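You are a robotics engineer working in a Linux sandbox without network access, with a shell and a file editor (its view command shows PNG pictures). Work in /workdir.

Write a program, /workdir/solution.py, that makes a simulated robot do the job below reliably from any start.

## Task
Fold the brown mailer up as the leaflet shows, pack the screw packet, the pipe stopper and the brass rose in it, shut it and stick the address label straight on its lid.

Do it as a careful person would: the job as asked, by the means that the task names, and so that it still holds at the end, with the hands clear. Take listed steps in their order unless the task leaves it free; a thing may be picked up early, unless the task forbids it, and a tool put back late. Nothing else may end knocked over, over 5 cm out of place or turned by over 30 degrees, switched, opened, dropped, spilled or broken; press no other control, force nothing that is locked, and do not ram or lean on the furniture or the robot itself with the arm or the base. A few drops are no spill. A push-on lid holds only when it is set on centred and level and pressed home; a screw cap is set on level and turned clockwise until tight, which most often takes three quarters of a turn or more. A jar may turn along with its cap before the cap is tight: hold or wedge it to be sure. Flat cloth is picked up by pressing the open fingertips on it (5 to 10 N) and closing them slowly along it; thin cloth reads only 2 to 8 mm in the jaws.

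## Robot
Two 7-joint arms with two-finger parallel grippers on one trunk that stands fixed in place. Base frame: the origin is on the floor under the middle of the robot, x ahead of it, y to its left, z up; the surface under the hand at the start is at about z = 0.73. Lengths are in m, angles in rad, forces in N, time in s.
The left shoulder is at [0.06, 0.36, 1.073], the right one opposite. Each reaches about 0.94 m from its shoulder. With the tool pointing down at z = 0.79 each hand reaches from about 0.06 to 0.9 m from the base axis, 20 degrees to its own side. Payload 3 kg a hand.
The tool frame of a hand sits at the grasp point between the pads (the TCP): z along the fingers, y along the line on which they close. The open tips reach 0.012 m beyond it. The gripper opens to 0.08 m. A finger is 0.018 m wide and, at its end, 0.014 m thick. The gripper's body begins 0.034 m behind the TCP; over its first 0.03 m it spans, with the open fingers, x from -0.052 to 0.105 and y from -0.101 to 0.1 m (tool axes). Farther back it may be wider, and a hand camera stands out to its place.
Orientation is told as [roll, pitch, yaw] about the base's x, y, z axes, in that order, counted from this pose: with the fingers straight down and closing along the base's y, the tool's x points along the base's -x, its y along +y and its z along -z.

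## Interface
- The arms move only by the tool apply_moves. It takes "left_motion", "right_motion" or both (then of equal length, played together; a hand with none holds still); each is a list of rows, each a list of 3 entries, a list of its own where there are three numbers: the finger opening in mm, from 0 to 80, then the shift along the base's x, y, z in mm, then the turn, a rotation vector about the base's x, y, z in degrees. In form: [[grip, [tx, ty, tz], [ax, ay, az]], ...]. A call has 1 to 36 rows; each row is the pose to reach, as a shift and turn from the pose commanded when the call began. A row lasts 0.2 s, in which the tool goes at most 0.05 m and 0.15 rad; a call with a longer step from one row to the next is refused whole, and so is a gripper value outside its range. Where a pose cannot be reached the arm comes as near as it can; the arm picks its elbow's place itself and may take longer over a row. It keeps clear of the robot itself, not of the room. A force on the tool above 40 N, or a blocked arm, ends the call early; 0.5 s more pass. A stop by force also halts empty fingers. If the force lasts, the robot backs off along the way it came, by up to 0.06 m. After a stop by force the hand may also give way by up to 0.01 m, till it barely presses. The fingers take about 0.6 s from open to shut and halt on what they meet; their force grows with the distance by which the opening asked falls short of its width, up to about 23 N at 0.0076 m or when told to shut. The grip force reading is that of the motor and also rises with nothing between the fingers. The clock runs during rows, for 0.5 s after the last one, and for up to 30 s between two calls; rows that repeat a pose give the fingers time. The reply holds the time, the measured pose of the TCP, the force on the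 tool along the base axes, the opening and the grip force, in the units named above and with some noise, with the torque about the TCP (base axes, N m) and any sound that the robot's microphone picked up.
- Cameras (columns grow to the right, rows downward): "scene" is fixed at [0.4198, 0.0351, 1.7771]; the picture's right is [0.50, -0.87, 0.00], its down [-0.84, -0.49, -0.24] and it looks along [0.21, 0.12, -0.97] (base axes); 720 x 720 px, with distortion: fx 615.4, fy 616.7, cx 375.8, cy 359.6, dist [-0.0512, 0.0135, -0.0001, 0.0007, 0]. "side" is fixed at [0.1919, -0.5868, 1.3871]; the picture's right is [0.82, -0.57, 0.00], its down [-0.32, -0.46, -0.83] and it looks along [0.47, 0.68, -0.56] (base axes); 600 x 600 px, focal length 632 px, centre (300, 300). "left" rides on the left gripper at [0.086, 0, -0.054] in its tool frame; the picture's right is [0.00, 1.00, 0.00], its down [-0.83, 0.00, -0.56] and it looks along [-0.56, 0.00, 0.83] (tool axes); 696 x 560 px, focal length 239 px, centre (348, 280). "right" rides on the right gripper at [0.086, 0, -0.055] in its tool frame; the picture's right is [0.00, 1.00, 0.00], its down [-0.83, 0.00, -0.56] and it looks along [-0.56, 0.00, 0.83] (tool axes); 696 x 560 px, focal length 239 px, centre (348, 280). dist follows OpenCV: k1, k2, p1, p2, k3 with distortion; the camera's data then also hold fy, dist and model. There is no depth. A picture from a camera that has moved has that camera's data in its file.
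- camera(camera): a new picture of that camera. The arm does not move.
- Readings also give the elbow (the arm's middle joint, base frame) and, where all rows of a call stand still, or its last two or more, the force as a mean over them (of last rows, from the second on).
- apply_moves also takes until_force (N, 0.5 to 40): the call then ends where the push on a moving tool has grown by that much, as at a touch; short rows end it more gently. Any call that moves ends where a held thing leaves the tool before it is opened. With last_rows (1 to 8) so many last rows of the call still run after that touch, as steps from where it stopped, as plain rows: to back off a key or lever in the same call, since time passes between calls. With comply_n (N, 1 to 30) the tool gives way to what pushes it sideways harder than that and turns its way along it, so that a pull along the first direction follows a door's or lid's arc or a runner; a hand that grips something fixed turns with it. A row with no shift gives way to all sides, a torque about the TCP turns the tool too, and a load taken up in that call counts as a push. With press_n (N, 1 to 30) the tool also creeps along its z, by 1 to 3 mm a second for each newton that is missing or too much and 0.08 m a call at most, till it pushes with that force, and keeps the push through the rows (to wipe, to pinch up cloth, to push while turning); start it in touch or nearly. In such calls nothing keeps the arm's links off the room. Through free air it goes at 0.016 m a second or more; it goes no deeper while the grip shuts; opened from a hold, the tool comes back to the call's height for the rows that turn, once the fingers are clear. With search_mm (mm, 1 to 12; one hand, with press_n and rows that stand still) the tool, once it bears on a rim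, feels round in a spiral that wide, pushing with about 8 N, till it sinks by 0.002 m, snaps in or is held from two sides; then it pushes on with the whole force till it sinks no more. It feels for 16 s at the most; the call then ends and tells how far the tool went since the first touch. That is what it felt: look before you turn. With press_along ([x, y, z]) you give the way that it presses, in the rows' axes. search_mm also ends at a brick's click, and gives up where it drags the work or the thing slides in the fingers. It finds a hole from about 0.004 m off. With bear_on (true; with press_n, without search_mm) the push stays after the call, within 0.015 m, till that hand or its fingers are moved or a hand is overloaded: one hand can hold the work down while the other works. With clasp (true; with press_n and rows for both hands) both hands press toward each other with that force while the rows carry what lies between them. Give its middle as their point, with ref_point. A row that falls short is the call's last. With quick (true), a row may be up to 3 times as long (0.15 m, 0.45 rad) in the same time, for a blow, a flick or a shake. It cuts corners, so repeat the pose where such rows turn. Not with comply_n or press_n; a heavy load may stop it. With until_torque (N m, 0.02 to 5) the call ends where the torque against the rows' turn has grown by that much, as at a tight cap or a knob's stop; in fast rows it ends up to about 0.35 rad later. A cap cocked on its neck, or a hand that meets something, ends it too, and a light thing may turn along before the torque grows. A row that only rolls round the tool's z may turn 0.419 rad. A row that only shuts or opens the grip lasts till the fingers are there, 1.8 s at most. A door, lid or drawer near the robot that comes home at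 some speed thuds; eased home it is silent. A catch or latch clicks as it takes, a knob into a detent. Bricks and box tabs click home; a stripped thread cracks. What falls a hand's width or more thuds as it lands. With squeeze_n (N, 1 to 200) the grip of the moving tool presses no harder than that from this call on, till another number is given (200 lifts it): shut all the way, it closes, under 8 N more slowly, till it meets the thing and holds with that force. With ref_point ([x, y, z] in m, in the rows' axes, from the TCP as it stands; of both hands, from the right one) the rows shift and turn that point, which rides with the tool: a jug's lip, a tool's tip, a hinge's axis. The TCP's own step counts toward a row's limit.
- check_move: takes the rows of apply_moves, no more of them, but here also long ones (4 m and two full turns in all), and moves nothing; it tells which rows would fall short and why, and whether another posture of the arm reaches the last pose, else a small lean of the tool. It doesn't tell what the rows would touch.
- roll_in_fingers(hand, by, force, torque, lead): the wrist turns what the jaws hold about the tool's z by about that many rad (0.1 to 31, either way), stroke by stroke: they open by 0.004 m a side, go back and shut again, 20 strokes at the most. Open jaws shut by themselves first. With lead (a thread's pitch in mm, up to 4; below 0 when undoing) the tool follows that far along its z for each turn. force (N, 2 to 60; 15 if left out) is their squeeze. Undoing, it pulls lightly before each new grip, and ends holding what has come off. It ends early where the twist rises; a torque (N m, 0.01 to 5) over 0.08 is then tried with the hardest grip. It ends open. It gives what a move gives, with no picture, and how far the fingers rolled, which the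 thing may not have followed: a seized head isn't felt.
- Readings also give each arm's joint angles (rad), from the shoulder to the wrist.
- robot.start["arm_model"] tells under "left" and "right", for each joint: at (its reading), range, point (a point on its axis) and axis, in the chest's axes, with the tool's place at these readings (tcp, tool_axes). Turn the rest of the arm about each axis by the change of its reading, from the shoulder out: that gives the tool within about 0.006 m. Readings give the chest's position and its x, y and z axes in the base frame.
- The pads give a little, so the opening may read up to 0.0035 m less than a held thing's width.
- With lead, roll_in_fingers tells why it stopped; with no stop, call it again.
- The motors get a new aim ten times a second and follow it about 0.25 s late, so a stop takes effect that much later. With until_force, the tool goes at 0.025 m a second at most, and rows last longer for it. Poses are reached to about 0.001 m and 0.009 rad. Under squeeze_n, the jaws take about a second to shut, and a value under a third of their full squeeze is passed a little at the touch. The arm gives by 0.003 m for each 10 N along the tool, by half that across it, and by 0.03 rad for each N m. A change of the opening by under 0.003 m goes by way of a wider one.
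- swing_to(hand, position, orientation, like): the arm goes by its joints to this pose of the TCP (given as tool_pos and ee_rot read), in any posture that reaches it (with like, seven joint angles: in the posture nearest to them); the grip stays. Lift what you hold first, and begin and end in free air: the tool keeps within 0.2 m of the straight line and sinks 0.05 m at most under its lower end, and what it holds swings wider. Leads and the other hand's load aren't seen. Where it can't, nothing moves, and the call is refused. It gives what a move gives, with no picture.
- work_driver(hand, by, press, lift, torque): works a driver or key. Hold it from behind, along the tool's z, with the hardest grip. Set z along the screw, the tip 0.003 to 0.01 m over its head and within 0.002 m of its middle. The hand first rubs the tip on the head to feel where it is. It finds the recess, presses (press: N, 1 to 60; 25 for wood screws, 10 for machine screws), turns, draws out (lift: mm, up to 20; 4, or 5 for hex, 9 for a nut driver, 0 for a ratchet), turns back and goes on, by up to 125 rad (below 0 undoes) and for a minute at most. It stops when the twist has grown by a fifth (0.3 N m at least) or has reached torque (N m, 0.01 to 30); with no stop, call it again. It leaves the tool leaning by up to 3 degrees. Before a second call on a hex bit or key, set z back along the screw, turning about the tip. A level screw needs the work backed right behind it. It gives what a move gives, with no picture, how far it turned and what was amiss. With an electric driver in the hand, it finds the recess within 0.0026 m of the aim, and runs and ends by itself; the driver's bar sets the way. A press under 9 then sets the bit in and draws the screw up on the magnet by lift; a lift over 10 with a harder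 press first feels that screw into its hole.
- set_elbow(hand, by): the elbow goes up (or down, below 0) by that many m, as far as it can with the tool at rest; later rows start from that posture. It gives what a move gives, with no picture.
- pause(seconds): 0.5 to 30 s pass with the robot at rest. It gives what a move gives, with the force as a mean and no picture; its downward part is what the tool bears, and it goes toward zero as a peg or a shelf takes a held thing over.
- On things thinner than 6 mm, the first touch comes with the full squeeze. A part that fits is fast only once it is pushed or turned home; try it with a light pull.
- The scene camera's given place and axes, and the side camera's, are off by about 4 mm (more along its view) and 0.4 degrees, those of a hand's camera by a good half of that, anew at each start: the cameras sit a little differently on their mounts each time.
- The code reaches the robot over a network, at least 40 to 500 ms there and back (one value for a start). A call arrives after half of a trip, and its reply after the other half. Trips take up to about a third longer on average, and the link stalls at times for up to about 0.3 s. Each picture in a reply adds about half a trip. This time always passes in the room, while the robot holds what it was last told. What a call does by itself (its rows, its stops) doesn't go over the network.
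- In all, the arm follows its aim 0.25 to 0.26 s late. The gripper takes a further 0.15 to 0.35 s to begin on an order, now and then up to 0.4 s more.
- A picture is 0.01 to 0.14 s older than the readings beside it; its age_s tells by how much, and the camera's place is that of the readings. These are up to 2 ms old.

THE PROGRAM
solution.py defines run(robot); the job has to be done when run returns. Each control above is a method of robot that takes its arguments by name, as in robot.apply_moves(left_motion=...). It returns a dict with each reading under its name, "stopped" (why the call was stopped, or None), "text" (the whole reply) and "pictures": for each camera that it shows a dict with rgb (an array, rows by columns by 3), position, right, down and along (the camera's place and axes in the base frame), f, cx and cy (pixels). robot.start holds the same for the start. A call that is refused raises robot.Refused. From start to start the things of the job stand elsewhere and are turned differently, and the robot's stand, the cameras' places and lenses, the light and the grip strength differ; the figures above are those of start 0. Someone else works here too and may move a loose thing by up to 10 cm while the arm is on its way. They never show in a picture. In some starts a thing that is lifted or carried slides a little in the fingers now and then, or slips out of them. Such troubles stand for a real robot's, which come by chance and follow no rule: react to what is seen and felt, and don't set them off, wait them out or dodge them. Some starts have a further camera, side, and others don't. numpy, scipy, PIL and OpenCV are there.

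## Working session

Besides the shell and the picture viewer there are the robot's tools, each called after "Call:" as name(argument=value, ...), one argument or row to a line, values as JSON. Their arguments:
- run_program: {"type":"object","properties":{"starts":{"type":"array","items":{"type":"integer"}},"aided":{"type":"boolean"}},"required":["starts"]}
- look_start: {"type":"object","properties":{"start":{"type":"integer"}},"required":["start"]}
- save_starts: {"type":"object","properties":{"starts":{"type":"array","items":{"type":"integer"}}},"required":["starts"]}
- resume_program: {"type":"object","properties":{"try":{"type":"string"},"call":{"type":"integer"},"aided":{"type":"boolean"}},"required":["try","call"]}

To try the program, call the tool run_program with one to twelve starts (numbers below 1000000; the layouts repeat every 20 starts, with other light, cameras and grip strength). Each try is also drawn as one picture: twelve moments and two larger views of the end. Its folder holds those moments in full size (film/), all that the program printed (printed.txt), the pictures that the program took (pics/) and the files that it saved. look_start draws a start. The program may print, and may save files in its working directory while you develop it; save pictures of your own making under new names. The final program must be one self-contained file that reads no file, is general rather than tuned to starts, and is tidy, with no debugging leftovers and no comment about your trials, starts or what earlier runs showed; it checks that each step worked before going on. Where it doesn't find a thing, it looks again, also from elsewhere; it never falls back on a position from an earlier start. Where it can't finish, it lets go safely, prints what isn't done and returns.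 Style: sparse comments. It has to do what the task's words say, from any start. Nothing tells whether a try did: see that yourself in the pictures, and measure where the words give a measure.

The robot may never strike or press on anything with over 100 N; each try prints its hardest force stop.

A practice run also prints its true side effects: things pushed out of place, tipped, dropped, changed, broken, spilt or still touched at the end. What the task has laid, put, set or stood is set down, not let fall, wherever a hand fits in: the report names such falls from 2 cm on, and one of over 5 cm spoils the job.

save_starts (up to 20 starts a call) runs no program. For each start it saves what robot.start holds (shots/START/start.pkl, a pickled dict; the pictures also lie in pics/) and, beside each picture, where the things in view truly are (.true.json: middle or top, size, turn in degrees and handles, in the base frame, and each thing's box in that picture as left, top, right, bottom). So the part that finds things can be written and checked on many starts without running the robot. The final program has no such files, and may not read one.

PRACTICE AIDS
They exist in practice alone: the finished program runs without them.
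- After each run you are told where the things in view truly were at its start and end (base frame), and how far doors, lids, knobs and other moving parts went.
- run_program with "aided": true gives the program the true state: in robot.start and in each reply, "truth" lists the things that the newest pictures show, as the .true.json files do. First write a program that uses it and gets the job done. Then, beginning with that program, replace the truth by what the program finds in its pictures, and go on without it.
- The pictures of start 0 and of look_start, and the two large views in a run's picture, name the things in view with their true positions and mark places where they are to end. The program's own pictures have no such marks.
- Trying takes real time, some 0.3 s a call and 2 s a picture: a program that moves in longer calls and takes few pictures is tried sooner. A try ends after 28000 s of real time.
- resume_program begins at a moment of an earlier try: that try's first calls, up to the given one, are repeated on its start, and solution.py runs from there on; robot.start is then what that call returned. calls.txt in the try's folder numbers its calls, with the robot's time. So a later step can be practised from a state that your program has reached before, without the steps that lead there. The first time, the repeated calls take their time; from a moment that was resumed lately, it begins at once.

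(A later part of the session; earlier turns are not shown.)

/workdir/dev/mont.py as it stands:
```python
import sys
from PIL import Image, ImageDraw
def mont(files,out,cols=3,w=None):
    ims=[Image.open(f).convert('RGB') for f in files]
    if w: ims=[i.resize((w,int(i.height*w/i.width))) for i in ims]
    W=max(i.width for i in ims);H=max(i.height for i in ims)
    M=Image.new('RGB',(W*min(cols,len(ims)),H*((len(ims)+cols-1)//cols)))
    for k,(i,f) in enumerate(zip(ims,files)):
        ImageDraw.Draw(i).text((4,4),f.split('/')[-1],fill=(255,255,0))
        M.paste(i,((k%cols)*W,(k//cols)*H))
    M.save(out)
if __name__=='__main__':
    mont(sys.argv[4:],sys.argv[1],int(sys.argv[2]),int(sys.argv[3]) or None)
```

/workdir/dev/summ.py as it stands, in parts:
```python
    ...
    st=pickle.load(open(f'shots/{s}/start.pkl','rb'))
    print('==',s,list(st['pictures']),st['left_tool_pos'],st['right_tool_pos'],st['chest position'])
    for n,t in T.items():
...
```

View /workdir/dev/a.png

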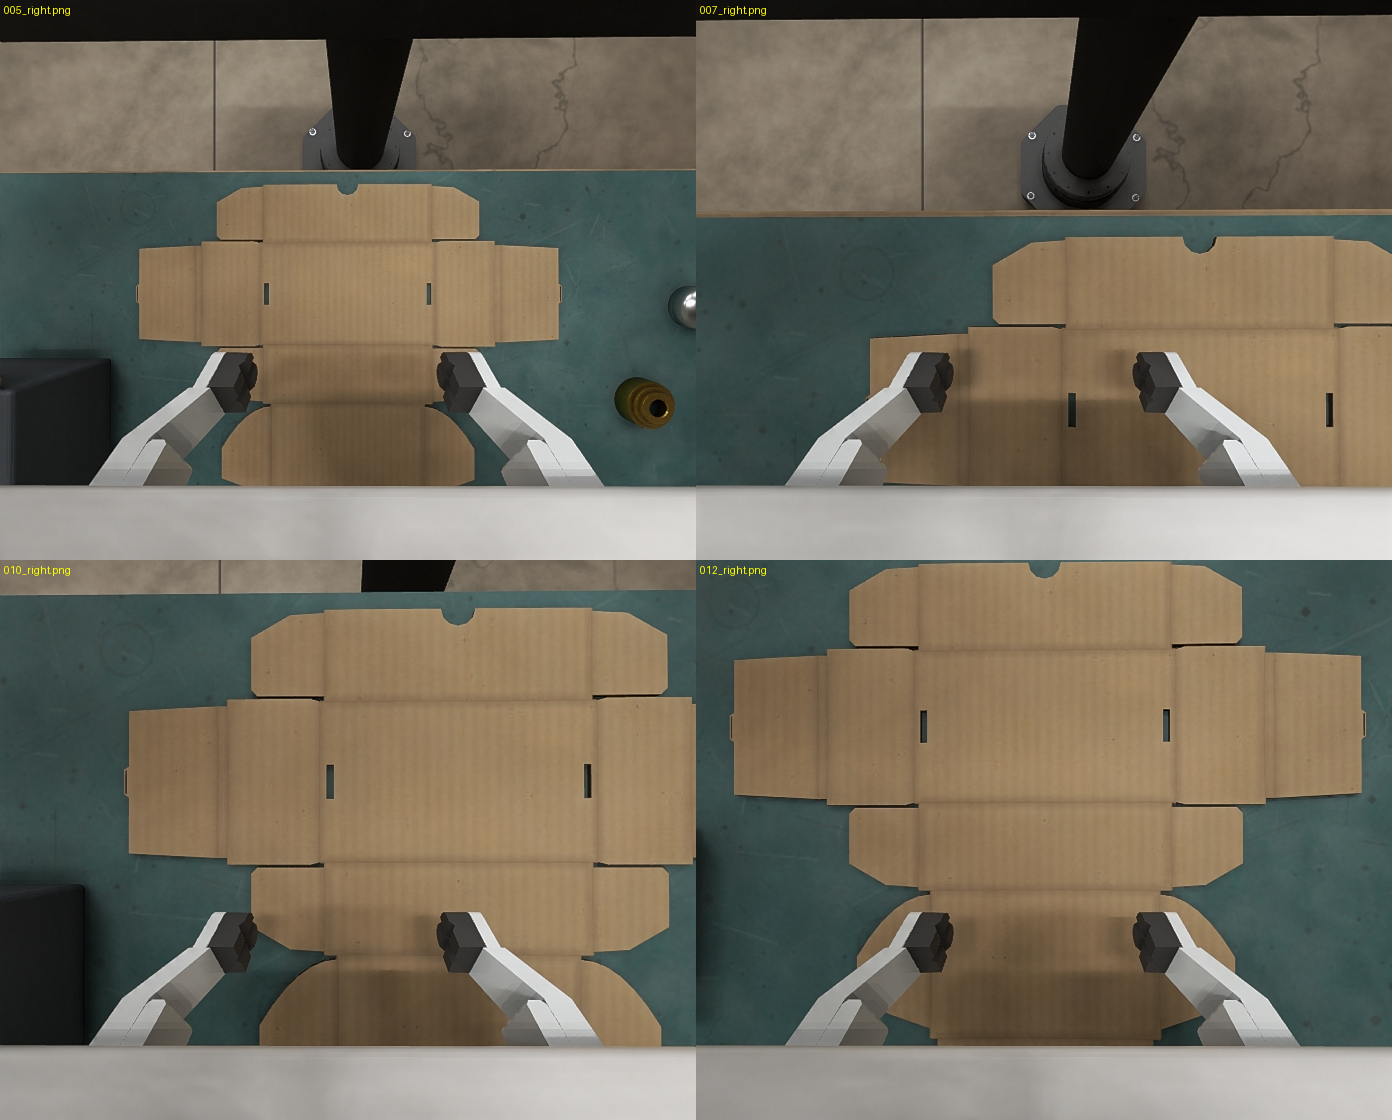

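View /workdir/dev/b.png

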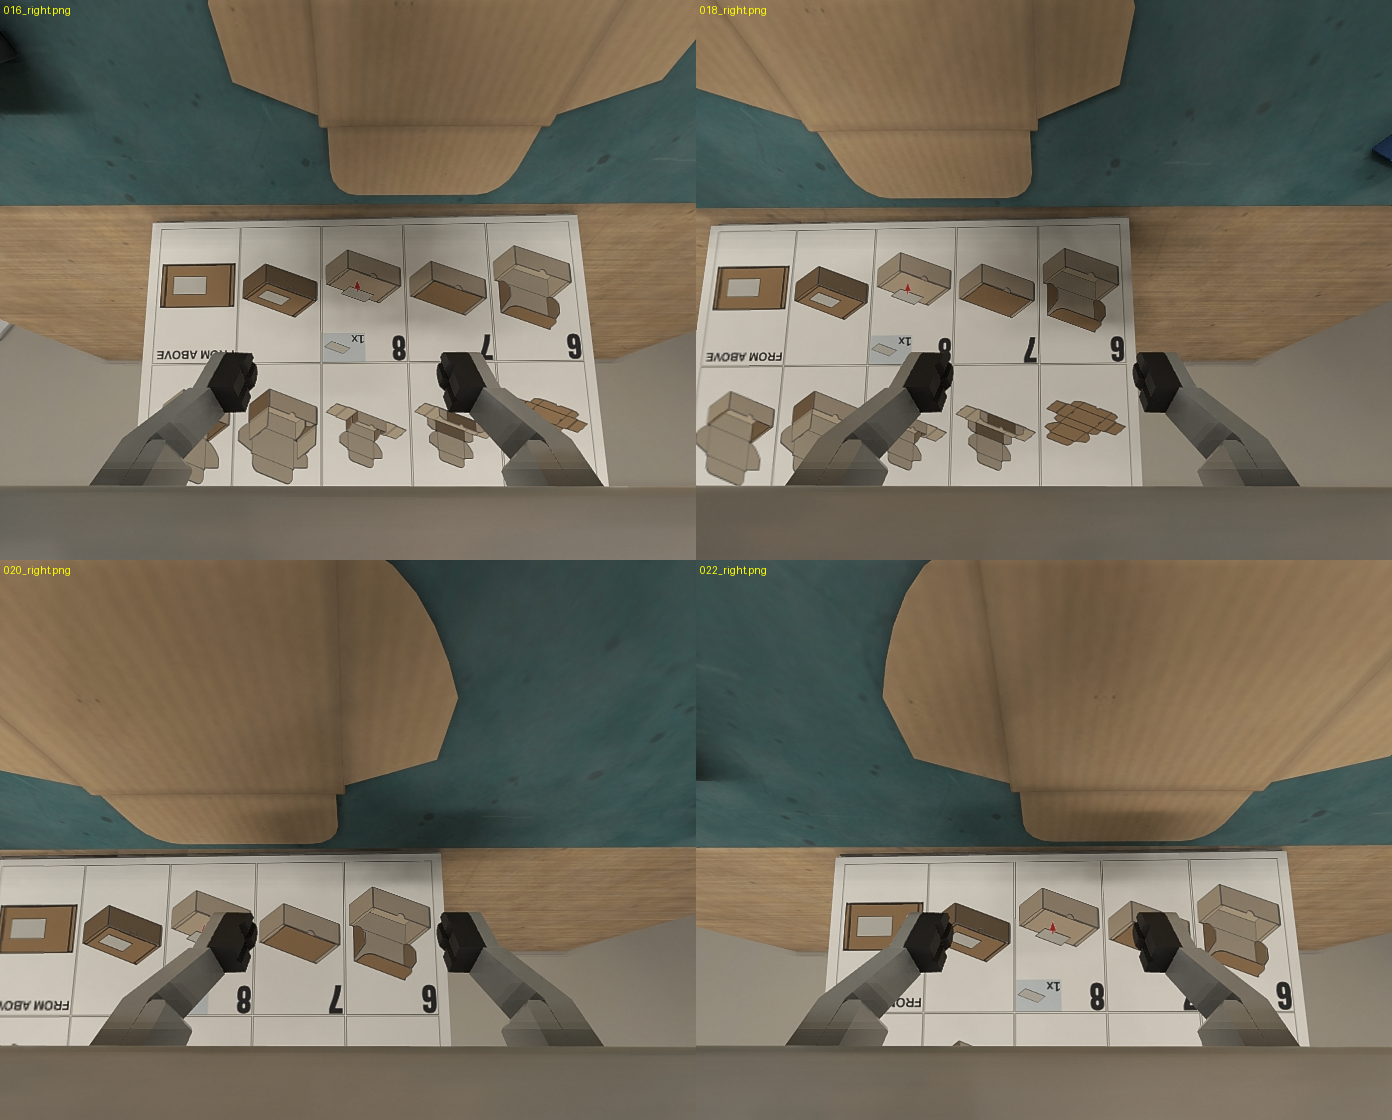

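```bash
cd /workdir; python3 - <<'E'
from PIL import Image
a=Image.open('runs/002_start7/pics/018_right.png').rotate(180).crop((240,60,696,350)).resize((1596,1015),Image.LANCZOS); a.save('dev/a.png')
a=Image.open('shots/5/pics/000_scene.png').rotate(27,Image.BICUBIC,center=(520,130)).crop((330,0,720,260)).resize((1560,1040),Image.LANCZOS); a.save('dev/b.png')
E
```

```text
(no output)
```

View /workdir/dev/a.png

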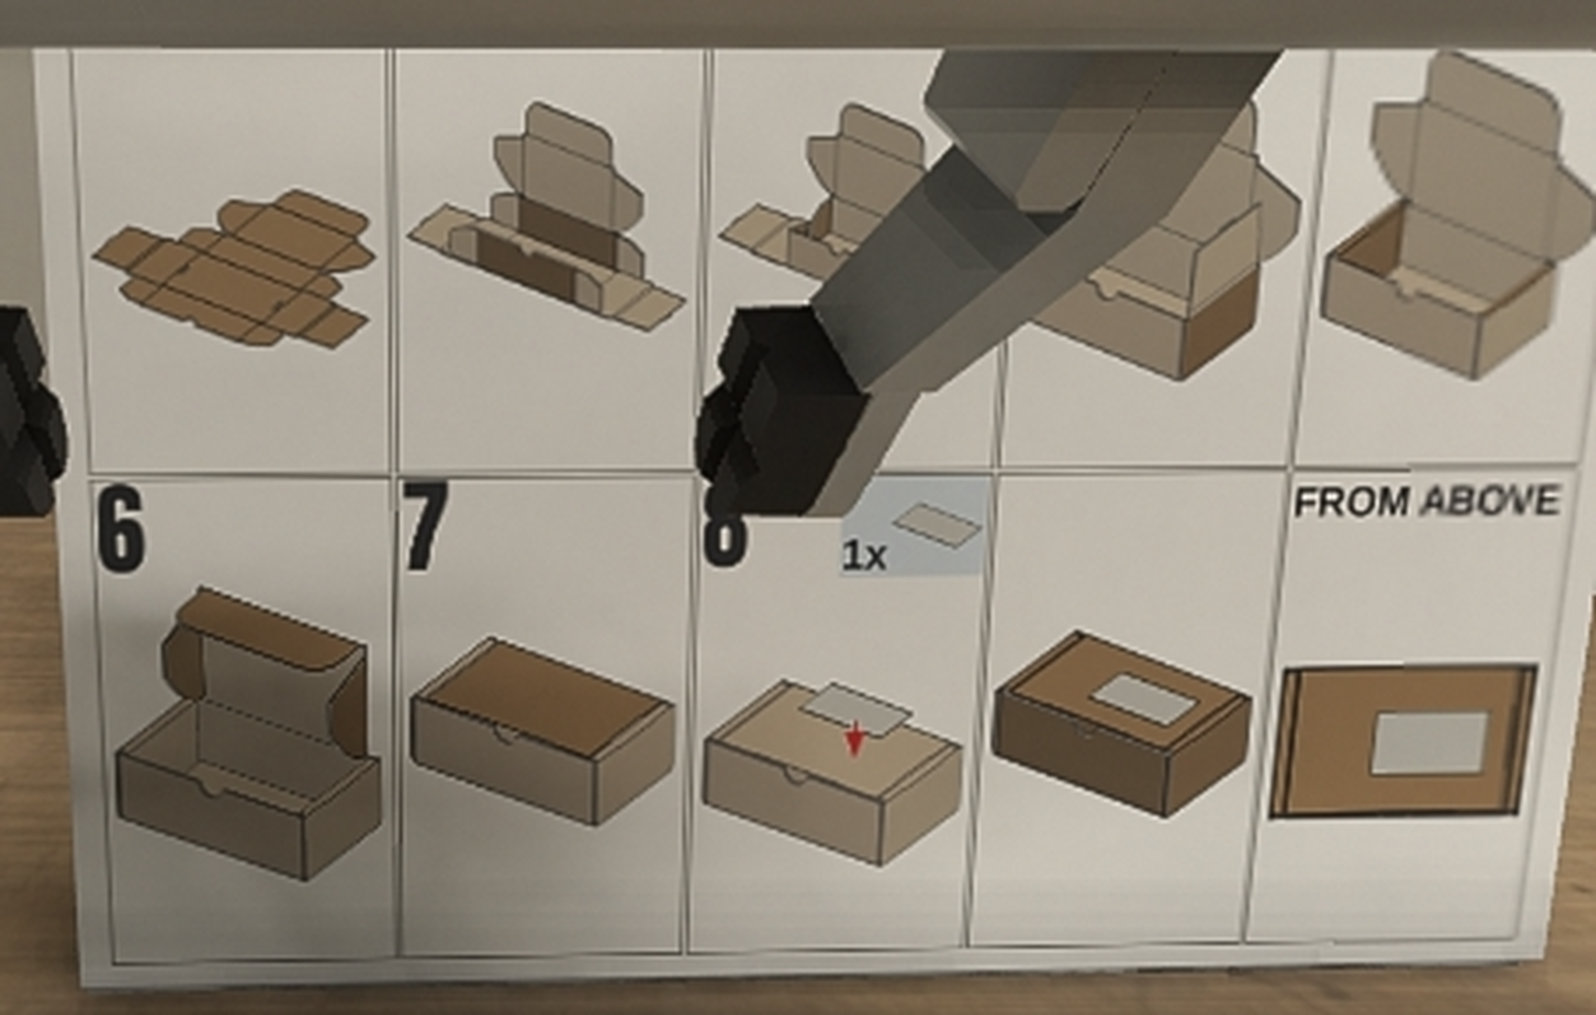

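View /workdir/dev/b.png

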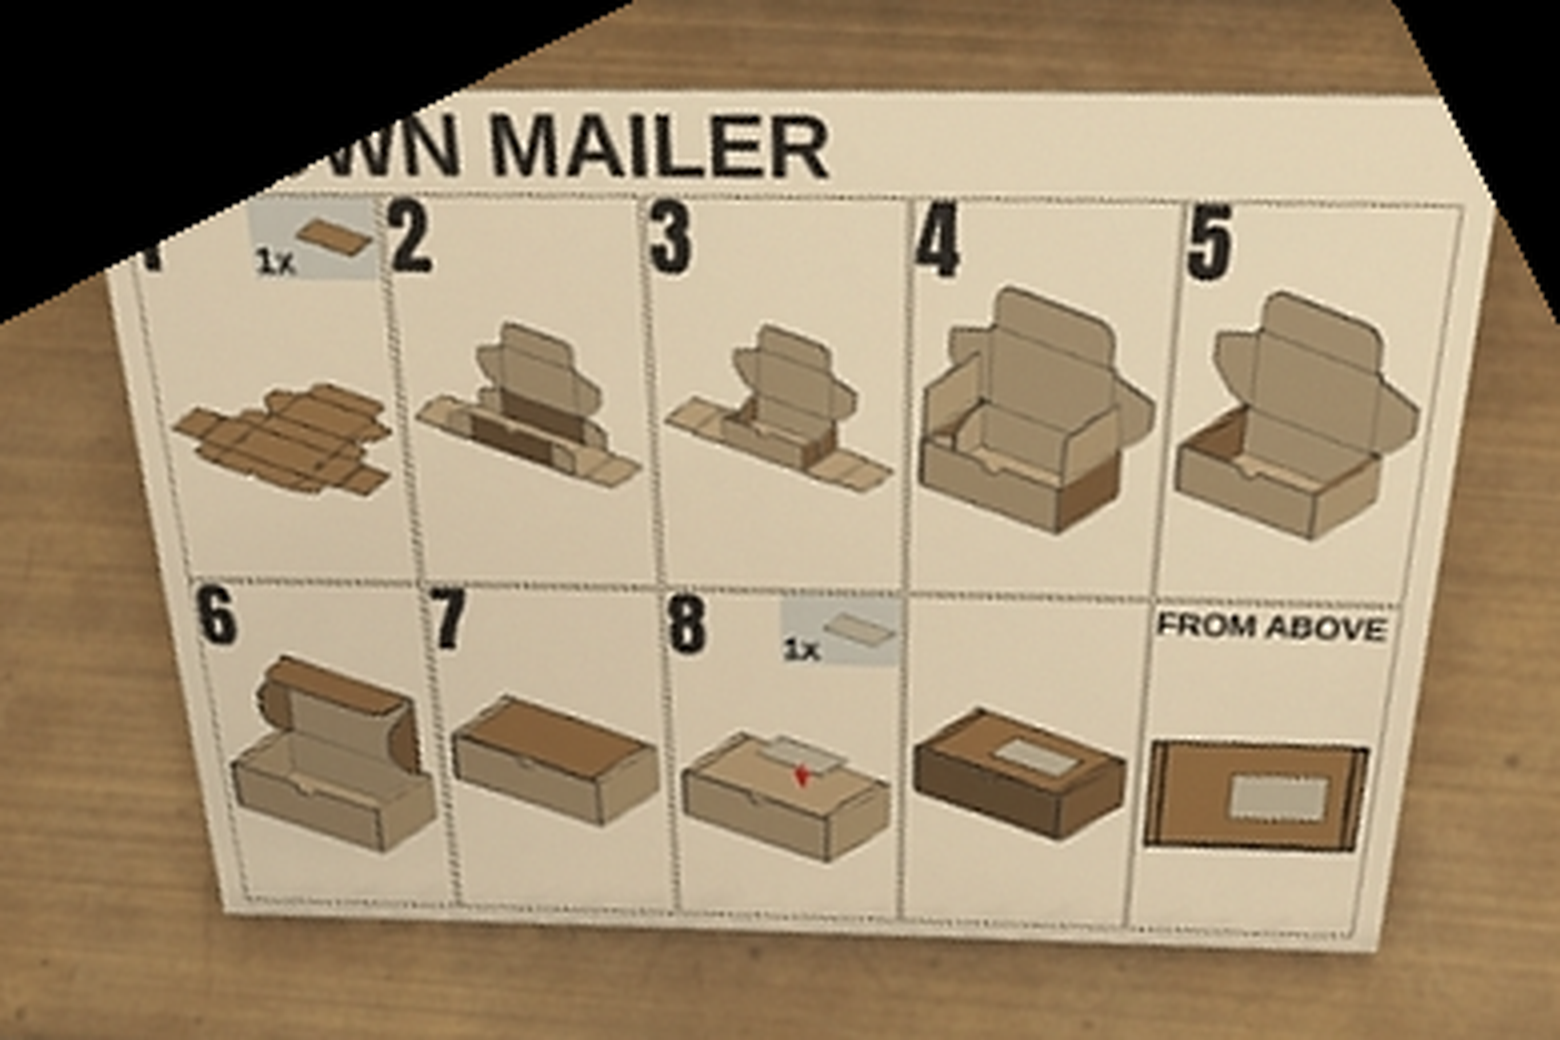

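```bash
cd /workdir; cat > dev/geo.py <<'E'
import json,glob,numpy as np,collections
D=collections.defaultdict(lambda:collections.defaultdict(list))
for s in range(20):
    if s==11: continue
    T={}
    for f in glob.glob(f'shots/{s}/pics/*.true.json'):
        for t in json.load(open(f))['things']: T[t['name']]=t
    c=np.array(T['brown mailer']['centre'])
    for n,t in T.items():
        if 'moves' in t:
            for k in('centre','pivot'): D[n][k].append(np.array(t[k])-c)
            if 'handles' in t: D[n]['h'].append(np.array(t['handles'][0])-c)
            D[n]['ax'].append(np.array(t['axis'])/1000)
for n,d in sorted(D.items()): print(n[13:],len(d['pivot']),{k:np.round(np.mean(v,0)*1000,1).tolist() for k,v in d.items()})
E
python3 dev/geo.py
cat > dev/ortho.py <<'E'
import json,numpy as np,cv2
def load(f):
    p=json.load(open(f.replace('.png','.json')))
    p={k:(np.array(v) if isinstance(v,list) else v) for k,v in p.items()}
    p['rgb']=cv2.imread(f)[:,:,::-1].copy(); return p
def project(p,P):
    d=np.asarray(P,float)-p['position']; z=d@p['along']; x=d@p['right']/z; y=d@p['down']/z
    if 'dist' in p:
        k1,k2,p1,p2,k3=p['dist']; r=x*x+y*y; s=1+k1*r+k2*r*r+k3*r**3
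        x,y=x*s+2*p1*x*y+p2*(r+2*x*x),y*s+p1*(r+2*y*y)+2*p2*x*y
    return np.stack([p['cx']+p['f']*x,p['cy']+p.get('fy',p['f'])*y],-1)
def ortho(p,c,z,u0,u1,v0,v1,res,off=-0.5):
    u=np.arange(u1,u0,-res); v=np.arange(v1,v0,-res)
    U,V=np.meshgrid(u,v,indexing='ij')
    q=project(p,np.stack([c[0]+U,c[1]+V,U*0+z],-1)).astype(np.float32)+off
    return cv2.remap(p['rgb'],q[...,0],q[...,1],cv2.INTER_CUBIC)
def grid(im,u0,u1,v0,v1,res,step=0.01):
    im=im.copy(); o=im.copy()
    for u in np.arange(np.ceil(u0/step),u1/step)*step:
        y=int(round((u1-u)/res)); cv2.line(o,(0,y),(im.shape[1],y),(255,255,255),1); cv2.putText(im,f'{u*1000:.0f}',(0,y+4),0,0.4,(255,255,0)); cv2.putText(o,f'{u*1000:.0f}',(0,y+4),0,0.4,(255,255,0))
    for v in np.arange(np.ceil(v0/step),v1/step)*step:
        x=int(round((v1-v)/res)); cv2.line(o,(x,12),(x,im.shape[0]),(255,255,255),1); cv2.putText(im,f'{v*1000:.0f}',(x-10,10),0,0.35,(255,255,0)); cv2.putText(o,f'{v*1000:.0f}',(x-10,10),0,0.35,(255,255,0))
    return cv2.addWeighted(im,0.75,o,0.25,0)
E
python3 - <<'E'
import sys; sys.path.insert(0,'dev')
from ortho import *
c=[0.488,-0.04]
a=(-0.125,0.275,-0.23,0.05,0.0003)
im=ortho(load('runs/002_start7/pics/012_right.png'),c,0.745,*a)
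im2=ortho(load('runs/002_start7/pics/016_right.png'),c,0.745,*a)
k=int((0.275-0.118)/0.0003)
im[:k]=im2[:k]
cv2.imwrite('dev/a.png',grid(im,*a)[:,:,::-1])
E
python3 -c "import mujoco; print(mujoco.__version__)"
```

```text
back wall 14 {'centre': [81.0, 0.1, 0.0], 'pivot': [51.4, 0.0, 0.0], 'ax': [0.0, -1.0, 0.0]}
front wall 3 {'centre': [-81.0, 0.0, 0.0], 'pivot': [-51.3, 0.0, 0.0], 'ax': [0.0, 1.0, 0.0]}
left back ear 4 {'centre': [79.8, 107.8, 0.0], 'pivot': [81.7, 85.0, 0.0], 'h': [75.8, 124.8, 0.0], 'ax': [1.0, 0.0, 0.0]}
left front ear 2 {'centre': [-80.0, 107.5, 0.0], 'pivot': [-82.0, 85.0, 0.0], 'h': [-76.0, 124.5, 0.0], 'ax': [1.0, 0.0, 0.0]}
left inner wall 14 {'centre': [0.0, 183.0, 0.0], 'pivot': [0.0, 154.1, 0.0], 'h': [0.0, 204.1, 0.0], 'ax': [1.0, 0.0, 0.0]}
left lid wing 2 {'centre': [160.5, 99.0, 0.0], 'pivot': [158.5, 77.0, 0.0], 'h': [170.5, 119.0, 0.0], 'ax': [1.0, 0.0, 0.0]}
left outer wall 5 {'centre': [0.0, 118.0, 0.0], 'pivot': [0.0, 88.4, 0.0], 'ax': [1.0, 0.0, 0.0]}
left wall top 10 {'centre': [0.0, 151.0, 0.0], 'pivot': [0.0, 147.4, 0.0], 'ax': [1.0, 0.0, 0.0]}
lid 9 {'centre': [160.1, 0.2, 0.0], 'pivot': [110.3, 0.2, 0.0], 'ax': [0.0, -1.0, 0.0]}
right back ear 18 {'centre': [79.8, -107.1, 0.0], 'pivot': [81.9, -84.9, 0.0], 'h': [75.9, -124.1, 0.0], 'ax': [-1.0, -0.0, 0.0]}
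right front ear 13 {'centre': [-79.8, -107.2, 0.0], 'pivot': [-81.9, -84.9, 0.0], 'h': [-75.9, -124.1, 0.0], 'ax': [-1.0, -0.0, 0.0]}
right inner wall 17 {'centre': [-0.1, -182.8, 0.0], 'pivot': [0.0, -154.0, 0.0], 'h': [0.0, -204.0, 0.0], 'ax': [-1.0, -0.0, 0.0]}
right lid wing 16 {'centre': [160.8, -98.1, 0.0], 'pivot': [158.9, -76.9, 0.0], 'h': [170.9, -118.9, 0.0], 'ax': [-1.0, -0.0, 0.0]}
right outer wall 17 {'centre': [0.0, -118.0, 0.0], 'pivot': [0.1, -88.1, 0.0], 'ax': [-1.0, -0.0, 0.0]}
right wall top 17 {'centre': [0.0, -150.9, 0.0], 'pivot': [0.0, -147.1, 0.0], 'ax': [-1.0, -0.0, 0.0]}
tuck flap 3 {'centre': [236.0, 0.0, 0.0], 'pivot': [210.0, 0.0, 0.0], 'h': [254.0, 0.0, 0.0], 'ax': [0.0, -1.0, 0.0]}
3.10.0
```

View /workdir/dev/a.png

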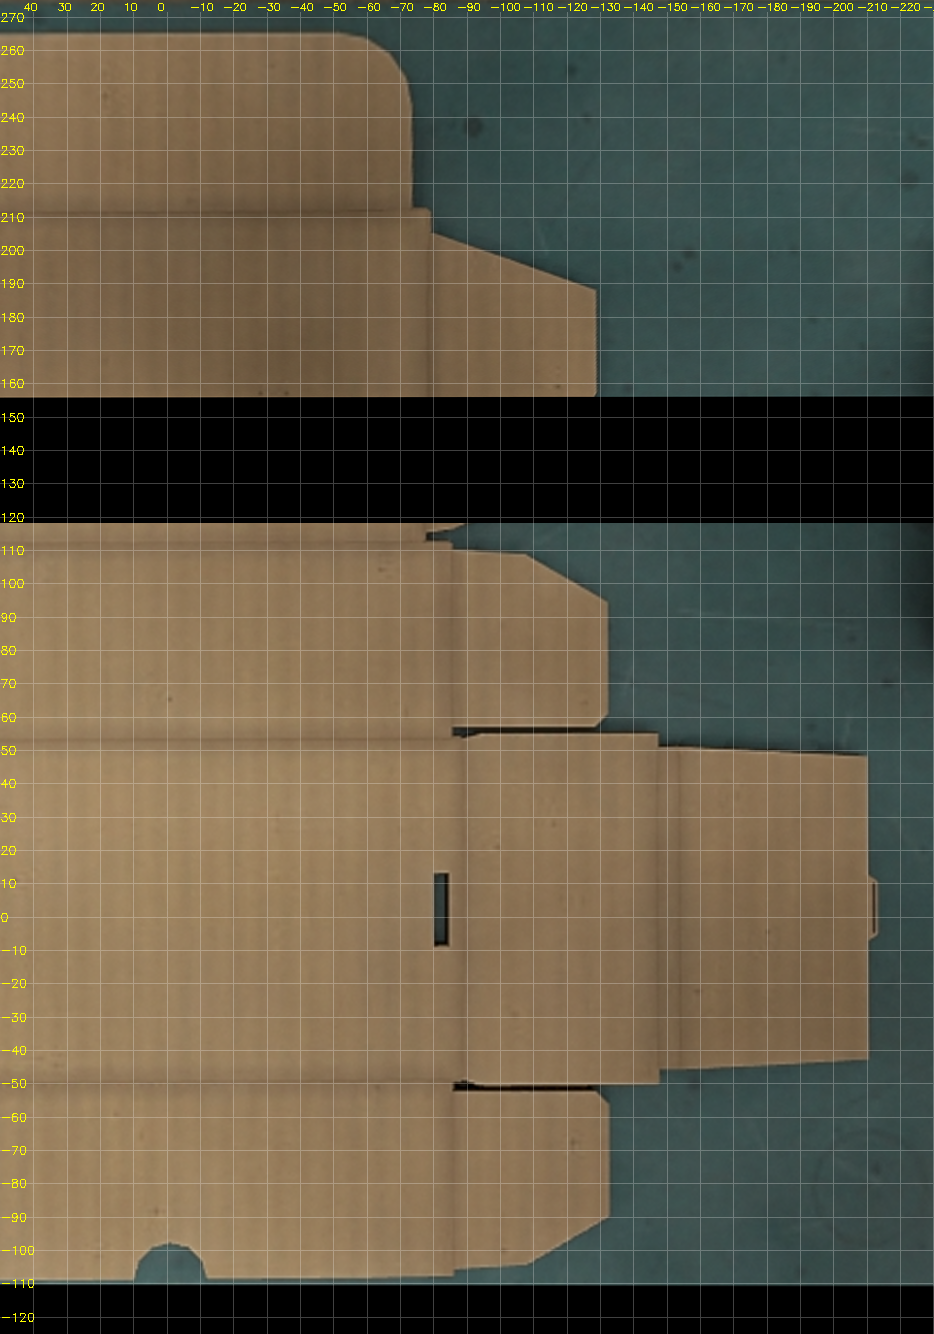

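```bash
cd /workdir
cat > dev/base.py <<'E'
import math, pickle
import numpy as np, cv2
from scipy.spatial.transform import Rotation as Rot, Slerp

DOWN = np.diag([-1.0, 1.0, -1.0])
X, Y, Z = np.eye(3)
TIP = 12.0
def rot(axis, deg):
    a = np.asarray(axis, float)
    return Rot.from_rotvec(a / np.linalg.norm(a) * math.radians(deg)).as_matrix()
def ori(yaw=0, du=0, dv=0):
    """wrist leans du degrees toward +u and dv toward +v"""
    return rot(X, -dv) @ rot(Y, du) @ rot(Z, yaw) @ DOWN
def V(*a): return np.array(a, float)

class Arms:
    """poses are of the fingertips' middle, mm, in the mailer's frame"""
    def __init__(self, robot):
        self.r = robot
        self.last = robot.start
        self.O, self.F = np.zeros(3), np.eye(3)
        self.p, self.R, self.g = {}, {}, {}
        for h in ("left", "right"):
            self.sync(h)
            self.g[h] = min(80, self.last[h + "_gripper_width"] * 1000)
    def frame(self, x, y, yaw):
        self.O, self.F = V(x, y, 742), rot(Z, yaw)
    def base(self, h):
        return np.array(self.last[h + "_tool_pos"]) * 1000, Rot.from_euler("xyz", self.last[h + "_ee_rot"]).as_matrix() @ DOWN
    def loc(self, p, R):
        return self.F.T @ (p + R[:, 2] * TIP - self.O), self.F.T @ R
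    def at(self, h): return self.loc(*self.base(h))
    def cmd(self, h): return self.loc(self.p[h], self.R[h])
    def force(self, h): return self.F.T @ np.array(self.last[h + "_contact_force"])
    def sync(self, h, give=False):
        self.p[h], self.R[h] = self.base(h)
        if give:
            f = np.array(self.last[h + "_contact_force"]); z = self.R[h][:, 2]
            self.p[h] = self.p[h] - 0.15 * f - 0.15 * z * (f @ z)
    def rows(self, h, pts, step, turn):
        out = []
        p0, R0 = self.cmd(h); g0 = self.g[h]
        for w in pts:
            p, R, g = (tuple(w) + (None, None))[:3] if isinstance(w, tuple) else (w, None, None)
            p = p0 if p is None else np.array(p, float); R = R0 if R is None else R; g = g0 if g is None else g
            out.append((p0, R0, p, R, g)); p0, R0, g0 = p, R, g
        return out
    def go(self, left=None, right=None, step=40, turn=8, hold=0, **kw):
        tg = {h: (t if isinstance(t, list) else [t]) for h, t in (("left", left), ("right", right)) if t is not None}
        m = max(len(t) for t in tg.values())
        seg = {h: self.rows(h, t + [(None,)] * (m - len(t)), step, turn) for h, t in tg.items()}
        path = {h: [] for h in tg}
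        for k in range(m):
            n = max(max(1, math.ceil(np.linalg.norm(s[k][2] - s[k][0]) / step - 1e-6), math.ceil(Rot.from_matrix(s[k][3] @ s[k][1].T).magnitude() / math.radians(turn) - 1e-6)) for s in seg.values())
            for h, s in seg.items():
                p0, R0, p, R, g = s[k]
                rv = Rot.from_matrix(R @ R0.T).as_rotvec()
                for i in range(1, n + 1):
                    Ri = self.F @ Rot.from_rotvec(rv * i / n).as_matrix() @ R0
                    path[h].append((self.O + self.F @ (p0 + (p - p0) * i / n) - Ri[:, 2] * TIP, Ri, g))
        for h in path: path[h] += [path[h][-1]] * hold
        N = len(next(iter(path.values())))
        if "press_along" in kw: kw["press_along"] = list(self.F @ np.array(kw["press_along"], float))
        for a in range(0, N, 36):
            rows = {h + "_motion": [[float(g), (p - self.p[h]).tolist(), Rot.from_matrix(R @ self.R[h].T).as_rotvec(degrees=True).tolist()] for p, R, g in P[a:a + 36]] for h, P in path.items()}
            self.last = self.r.apply_moves(**rows, **kw)
            for h, P in path.items():
                self.p[h], self.R[h], self.g[h] = P[a:a + 36][-1]
            if self.last["stopped"] or "press_n" in kw:
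                for h in path:
                    R = self.R[h]
                    self.sync(h, True)
                    if Rot.from_matrix(R @ self.R[h].T).magnitude() < 0.04: self.R[h] = R
            if self.last["stopped"]: break
        return self.last
    def show(self, tag, *hs):
        s = f"{tag} t={self.last['clock']}"
        for h in hs or ("left", "right"):
            s += f" | {h[0]} at {np.round(self.at(h)[0],1).tolist()} c {np.round(self.cmd(h)[0],1).tolist()} F {np.round(self.force(h),1).tolist()} w {self.last[h+'_gripper_width']*1000:.1f}"
        if self.last["stopped"]: s += " STOP " + str(self.last["stopped"])
        extra = [l for l in self.last["text"].split("\n") if not l.startswith(("clock", "left_", "right_", "chest", "left joints", "right joints"))]
        print(s, *extra)
    def truth(self, *cams):
        T = {}
        for c in cams:
            for t in self.r.camera(camera=c).get("truth", []): T[t["name"]] = t
        if not cams: T = {t["name"]: t for t in self.last.get("truth", [])}
        s = " ".join("".join(w[0] for w in n.split()[2:]) + f"={t['now']:.0f}" for n, t in sorted(T.items()) if "now" in t)
        m = T.get("brown mailer")
        if m: s += f" box {np.round(self.F.T @ (np.array(m['centre']) * 1000 - self.O)).tolist()} yaw {m['yaw']+90} tilt {m['tilt']}"
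        print("   T:", s)
        return T
    def true_frame(self, T=None):
        T = T or {t["name"]: t for t in self.r.start["truth"]}
        m = T["brown mailer"]
        self.frame(m["centre"][0] * 1000, m["centre"][1] * 1000, m["yaw"] + 90)
E
cat > dev/e2.py <<'E'
def run(robot):
    A = Arms(robot); A.true_frame()
    A.go(left=(V(0, 185, 60), ori(-90, 0, 20), 50), right=(V(-130, 0, 60), ori(0), 40))
    A.go(left=(V(0, 185, 10),), right=(V(-124, 0, 8),))
    A.go(right=(V(-124, 0, -5),), until_force=3, step=2); A.show("touch board", "right")
    z0 = A.at("right")[0][2]
    A.go(left=[(None,)] * 10, press_n=20, press_along=[0, 0, -1], bear_on=True); A.show("hold", "left")
    A.go(right=(V(-124, 0, z0 + 1.0),), hold=2); A.show("up")
    A.go(right=(V(-112, 0, z0 + 1.0),), until_force=3, step=1); A.show("edge")
    A.truth("side", "right")
    for dz in (4, 6, 8, 8):
        p = A.cmd("right")[0]
        A.go(right=(p + V(0, 0, dz),), step=1.5, press_n=4, press_along=[1, 0, 0]); A.show("lift"); A.truth()
        A.truth("side", "right")
E
cat dev/base.py dev/e2.py > solution.py
```

```text
(no output)
```

Call:
run_program(
  starts=[7],
  aided=true,
)

```text
start 7: the program ran to its end; ended at 21 s after 20 calls; force stops 1, the hardest at 40 N; side effects: parcel left inner is still touched; picture: runs/003_start7/film.png
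truly, at the start (base frame, m): brown mailer middle [0.488, -0.04, 0.743], turned -90.0 degrees; screw packet middle [0.705, 0.31, 0.75], turned 72.0 degrees; brown mailer inside top [0.492, -0.04, 0.745], turned -90.0 degrees; pipe stopper middle [0.501, 0.304, 0.75], turned 102.0 degrees; brass rose middle [0.595, 0.252, 0.75], turned -63.0 degrees; address label middle [0.543, -0.34, 0.817], turned -90.0 degrees; label feeder middle [0.604, -0.34, 0.779], turned -90.0 degrees; brown mailer right back ear middle [0.568, -0.147, 0.743], turned to 0.0 degrees (shut 90.0, open 0.0); brown mailer right lid wing middle [0.649, -0.138, 0.743], turned to 0.0 degrees (shut 90.0, open 0.0); brown mailer right inner wall middle [0.488, -0.223, 0.743], turned to -0.0 degrees (shut 90.0, open 0.0); brown mailer right wall top middle [0.488, -0.191, 0.743], turned to -0.0 degrees (shut 90.0, open 0.0); brown mailer right outer wall middle [0.488, -0.158, 0.743], turned to 0.0 degrees (shut 90.0, open 0.0); brown mailer back wall middle [0.569, -0.04, 0.743], turned to -0.0 degrees (shut 90.0, open 0.0); brown mailer lid middle [0.648, -0.04, 0.743], turned to -0.0 degrees (shut 90.0, open 0.0); brown mailer left inner wall middle [0.488, 0.143, 0.743], turned to -0.0 degrees (shut 90.0, open 0.0); teal job board middle [0.563, -0.04, 0.736], turned -90.0 degrees
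truly, at the end (base frame, m): brown mailer middle [0.49, -0.04, 0.744], turned -90.0 degrees; screw packet middle [0.705, 0.31, 0.75], turned 72.0 degrees; brown mailer inside top [0.494, -0.04, 0.745], turned -90.0 degrees; pipe stopper middle [0.501, 0.304, 0.75], turned 102.0 degrees; brass rose middle [0.595, 0.252, 0.75], turned -63.0 degrees; address label middle [0.543, -0.34, 0.817], turned -90.0 degrees; brown mailer left inner wall middle [0.49, 0.143, 0.743], turned to 0.4 degrees (shut 90.0, open 0.0); brown mailer front wall middle [0.41, -0.04, 0.744], turned to 1.2 degrees (shut 90.0, open 0.0); brown mailer left wall top middle [0.49, 0.111, 0.743], turned to -0.2 degrees (shut 90.0, open 0.0); brown mailer left outer wall middle [0.49, 0.078, 0.744], turned to -0.2 degrees (shut 90.0, open 0.0); brown mailer left front ear middle [0.41, 0.067, 0.744], turned to -0.0 degrees (shut 90.0, open 0.0); brown mailer left back ear middle [0.569, 0.068, 0.744], turned to -0.0 degrees (shut 90.0, open 0.0); brown mailer right front ear middle [0.411, -0.148, 0.744], turned to 0.0 degrees (shut 90.0, open 0.0); brown mailer right outer wall middle [0.491, -0.158, 0.743], turned to 0.1 degrees (shut 90.0, open 0.0); teal job board middle [0.563, -0.04, 0.736], turned -90.0 degrees; brown mailer back wall middle [0.571, -0.04, 0.744], turned to -0.0 degrees (shut 90.0, open 0.0)
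truly, parts that move: brown mailer right back ear turns from 90 (shut) to 0 (open) degrees: 0 at the start, 0 to 0 on the way, 0 at the end; brown mailer right lid wing turns from 90 (shut) to 0 (open) degrees: 0 at the start, 0 to 0 on the way, 0 at the end; brown mailer right inner wall turns from 90 (shut) to 0 (open) degrees: -0 at the start, -0 to -0 on the way, -0 at the end; brown mailer right wall top turns from 90 (shut) to 0 (open) degrees: -0 at the start, -0 to -0 on the way, -0 at the end; brown mailer right outer wall turns from 90 (shut) to 0 (open) degrees: 0 at the start, 0 to 0.1 on the way, 0.1 at the end; brown mailer back wall turns from 90 (shut) to 0 (open) degrees: -0 at the start, -0 to -0 on the way, -0 at the end; brown mailer lid turns from 90 (shut) to 0 (open) degrees: -0 at the start, -0 to -0 on the way, -0 at the end; brown mailer left inner wall turns from 90 (shut) to 0 (open) degrees: -0 at the start, -0 to 0.4 on the way, 0.4 at the end
5.8] c [0.7, 183.9, -0.4] F [-5.5, 0.5, 21.9] w 49.9 stops so far: 1, the hardest at 40 N
up t=9.9 | l at [-0.0, 185.0, 5.9] c [0.7, 183.9, -0.4] F [-4.6, 0.8, 19.6] w 49.9 | r at [-124.3, -0.8, 0.7] c [-124.0, 0.0, 1.3] F [-0.4, -0.3, 0.3] w 39.8 stops so far: 1, the hardest at 40 N
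edge t=12.3 | l at [0.9, 184.9, 5.9] c [0.7, 183.9, -0.4] F [-3.1, 0.8, 18.7] w 49.9 | r at [-117.7, -0.3, 1.6] c [-117.7, -0.2, 1.4] F [0.1, -0.7, 0.5] w 39.8 STOP stopped in row 9 (right hand): the force on the tool changed by as much as was asked; the commanded pose now lies on the row's line, as far along as the tool got stops so far: 1, the hardest at 40 N stopped in row 9 (right hand): the force on the tool changed by as much as was asked; the commanded pose now lies on the row's line, as far along as the tool got
   T: fw=0 lbe=-0 lfe=-0 liw=0 llw=-0 low=-0 lwt=-0 rfe=0 row=0 rwt=-0 box [2.0, 0.0, 1.0] yaw 0.0 tilt 0
lift t=13.9 | l at [1.3, 184.9, 5.9] c [0.7, 183.9, -0.4] F [-3.1, 0.1, 20.5] w 49.9 | r at [-116.6, 0.2, 4.9] c [-116.4, 0.2, 5.0] F [-1.4, -0.3, -0.3] w 39.9 stops so far: 1, the hardest at 40 N
   T: fw=2 lbe=-0 lfe=-0 liw=0 llw=-0 low=-0 lwt=-0 rfe=0 row=0 box [3.0, 0.0, 2.0] yaw 0.0 tilt 0
   T: fw=2 lbe=-0 lfe=-0 liw=0 llw=-0 low=-0 lwt=-0 rfe=0 row=0 box [3.0, 0.0, 2.0] yaw 1.0 tilt 0
lift t=15.7 | l at [1.5, 185.0, 5.9] c [0.7, 183.9, -0.4] F [-2.1, -0.7, 21.1] w 49.9 | r at [-111.0, 0.3, 11.9] c [-111.1, 0.3, 11.9] F [0.5, -0.1, -0.1] w 40.1 stops so far: 1, the hardest at 40 N
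   T: fw=1 lbe=-0 lfe=-0 liw=0 llw=-0 low=-0 lwt=-0 rfe=0 row=0 box [3.0, 0.0, 2.0] yaw 0.0 tilt 0
   T: fw=1 lbe=-0 lfe=-0 liw=0 llw=-0 low=-0 lwt=-0 rfe=0 row=0 box [3.0, 0.0, 2.0] yaw 0.0 tilt 0
lift t=17.9 | l at [1.4, 185.0, 5.9] c [0.7, 183.9, -0.4] F [-1.6, 0.1, 20.5] w 49.9 | r at [-102.8, -0.4, 19.5] c [-102.8, -0.3, 19.7] F [-0.2, -0.6, -0.5] w 40.1 stops so far: 1, the hardest at 40 N
   T: fw=1 lbe=-0 lfe=-0 liw=0 llw=-0 low=-0 lwt=-0 rfe=0 row=0 box [2.0, 0.0, 2.0] yaw 0.0 tilt 0
   T: fw=1 lbe=-0 lfe=-0 liw=0 llw=-0 low=-0 lwt=-0 rfe=0 row=0 box [2.0, 0.0, 2.0] yaw 0.0 tilt 0
lift t=20.2 | l at [1.3, 185.1, 5.9] c [0.7, 183.9, -0.4] F [-1.7, 0.3, 21.1] w 49.9 | r at [-94.7, 0.0, 27.7] c [-94.8, -0.0, 27.8] F [0.6, 0.2, -0.2] w 40.1 stops so far: 1, the hardest at 40 N
   T: bw=-0 fw=1 lbe=-0 lfe=-0 liw=0 low=-0 lwt=-0 rfe=0 row=0 box [2.0, 0.0, 2.0] yaw 0.0 tilt 0
   T: bw=-0 fw=1 lbe=-0 lfe=-0 liw=0 low=-0 lwt=-0 rfe=0 row=0 box [2.0, 0.0, 2.0] yaw 0.0 tilt 0
```

```bash
cd /workdir; head -3 runs/003_start7/printed.txt; P=runs/003_start7/pics; ls $P | grep png | tr '\n' ' '; python3 dev/mont.py dev/a.png 2 0 $(ls $P/*side.png | sed -n 2,3p) $(ls $P/*right.png | sed -n 2,3p)
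```

```text
touch board t=6.1 | r at [-124.2, 0.3, 0.3] c [-124.3, 0.3, 0.1] F [0.4, 0.1, 0.8] w 39.8 STOP stopped in row 6 (right hand): the force on the tool passed its limit at 40 N (the readings are from after the stop); the commanded pose is now the measured one stops so far: 1, the hardest at 40 N stopped in row 6 (right hand): the force on the tool passed its limit at 40 N (the readings are from after the stop); the commanded pose is now the measured one
hold t=8.7 | l at [-0.1, 185.0, 5.8] c [0.7, 183.9, -0.4] F [-5.5, 0.5, 21.9] w 49.9 stops so far: 1, the hardest at 40 N
up t=9.9 | l at [-0.0, 185.0, 5.9] c [0.7, 183.9, -0.4] F [-4.6, 0.8, 19.6] w 49.9 | r at [-124.3, -0.8, 0.7] c [-124.0, 0.0, 1.3] F [-0.4, -0.3, 0.3] w 39.8 stops so far: 1, the hardest at 40 N
000_left.png 000_right.png 000_scene.png 000_side.png 009_side.png 010_right.png 012_side.png 013_right.png 015_side.png 016_right.png 019_side.png 020_right.png 022_side.png 023_right.png 
```

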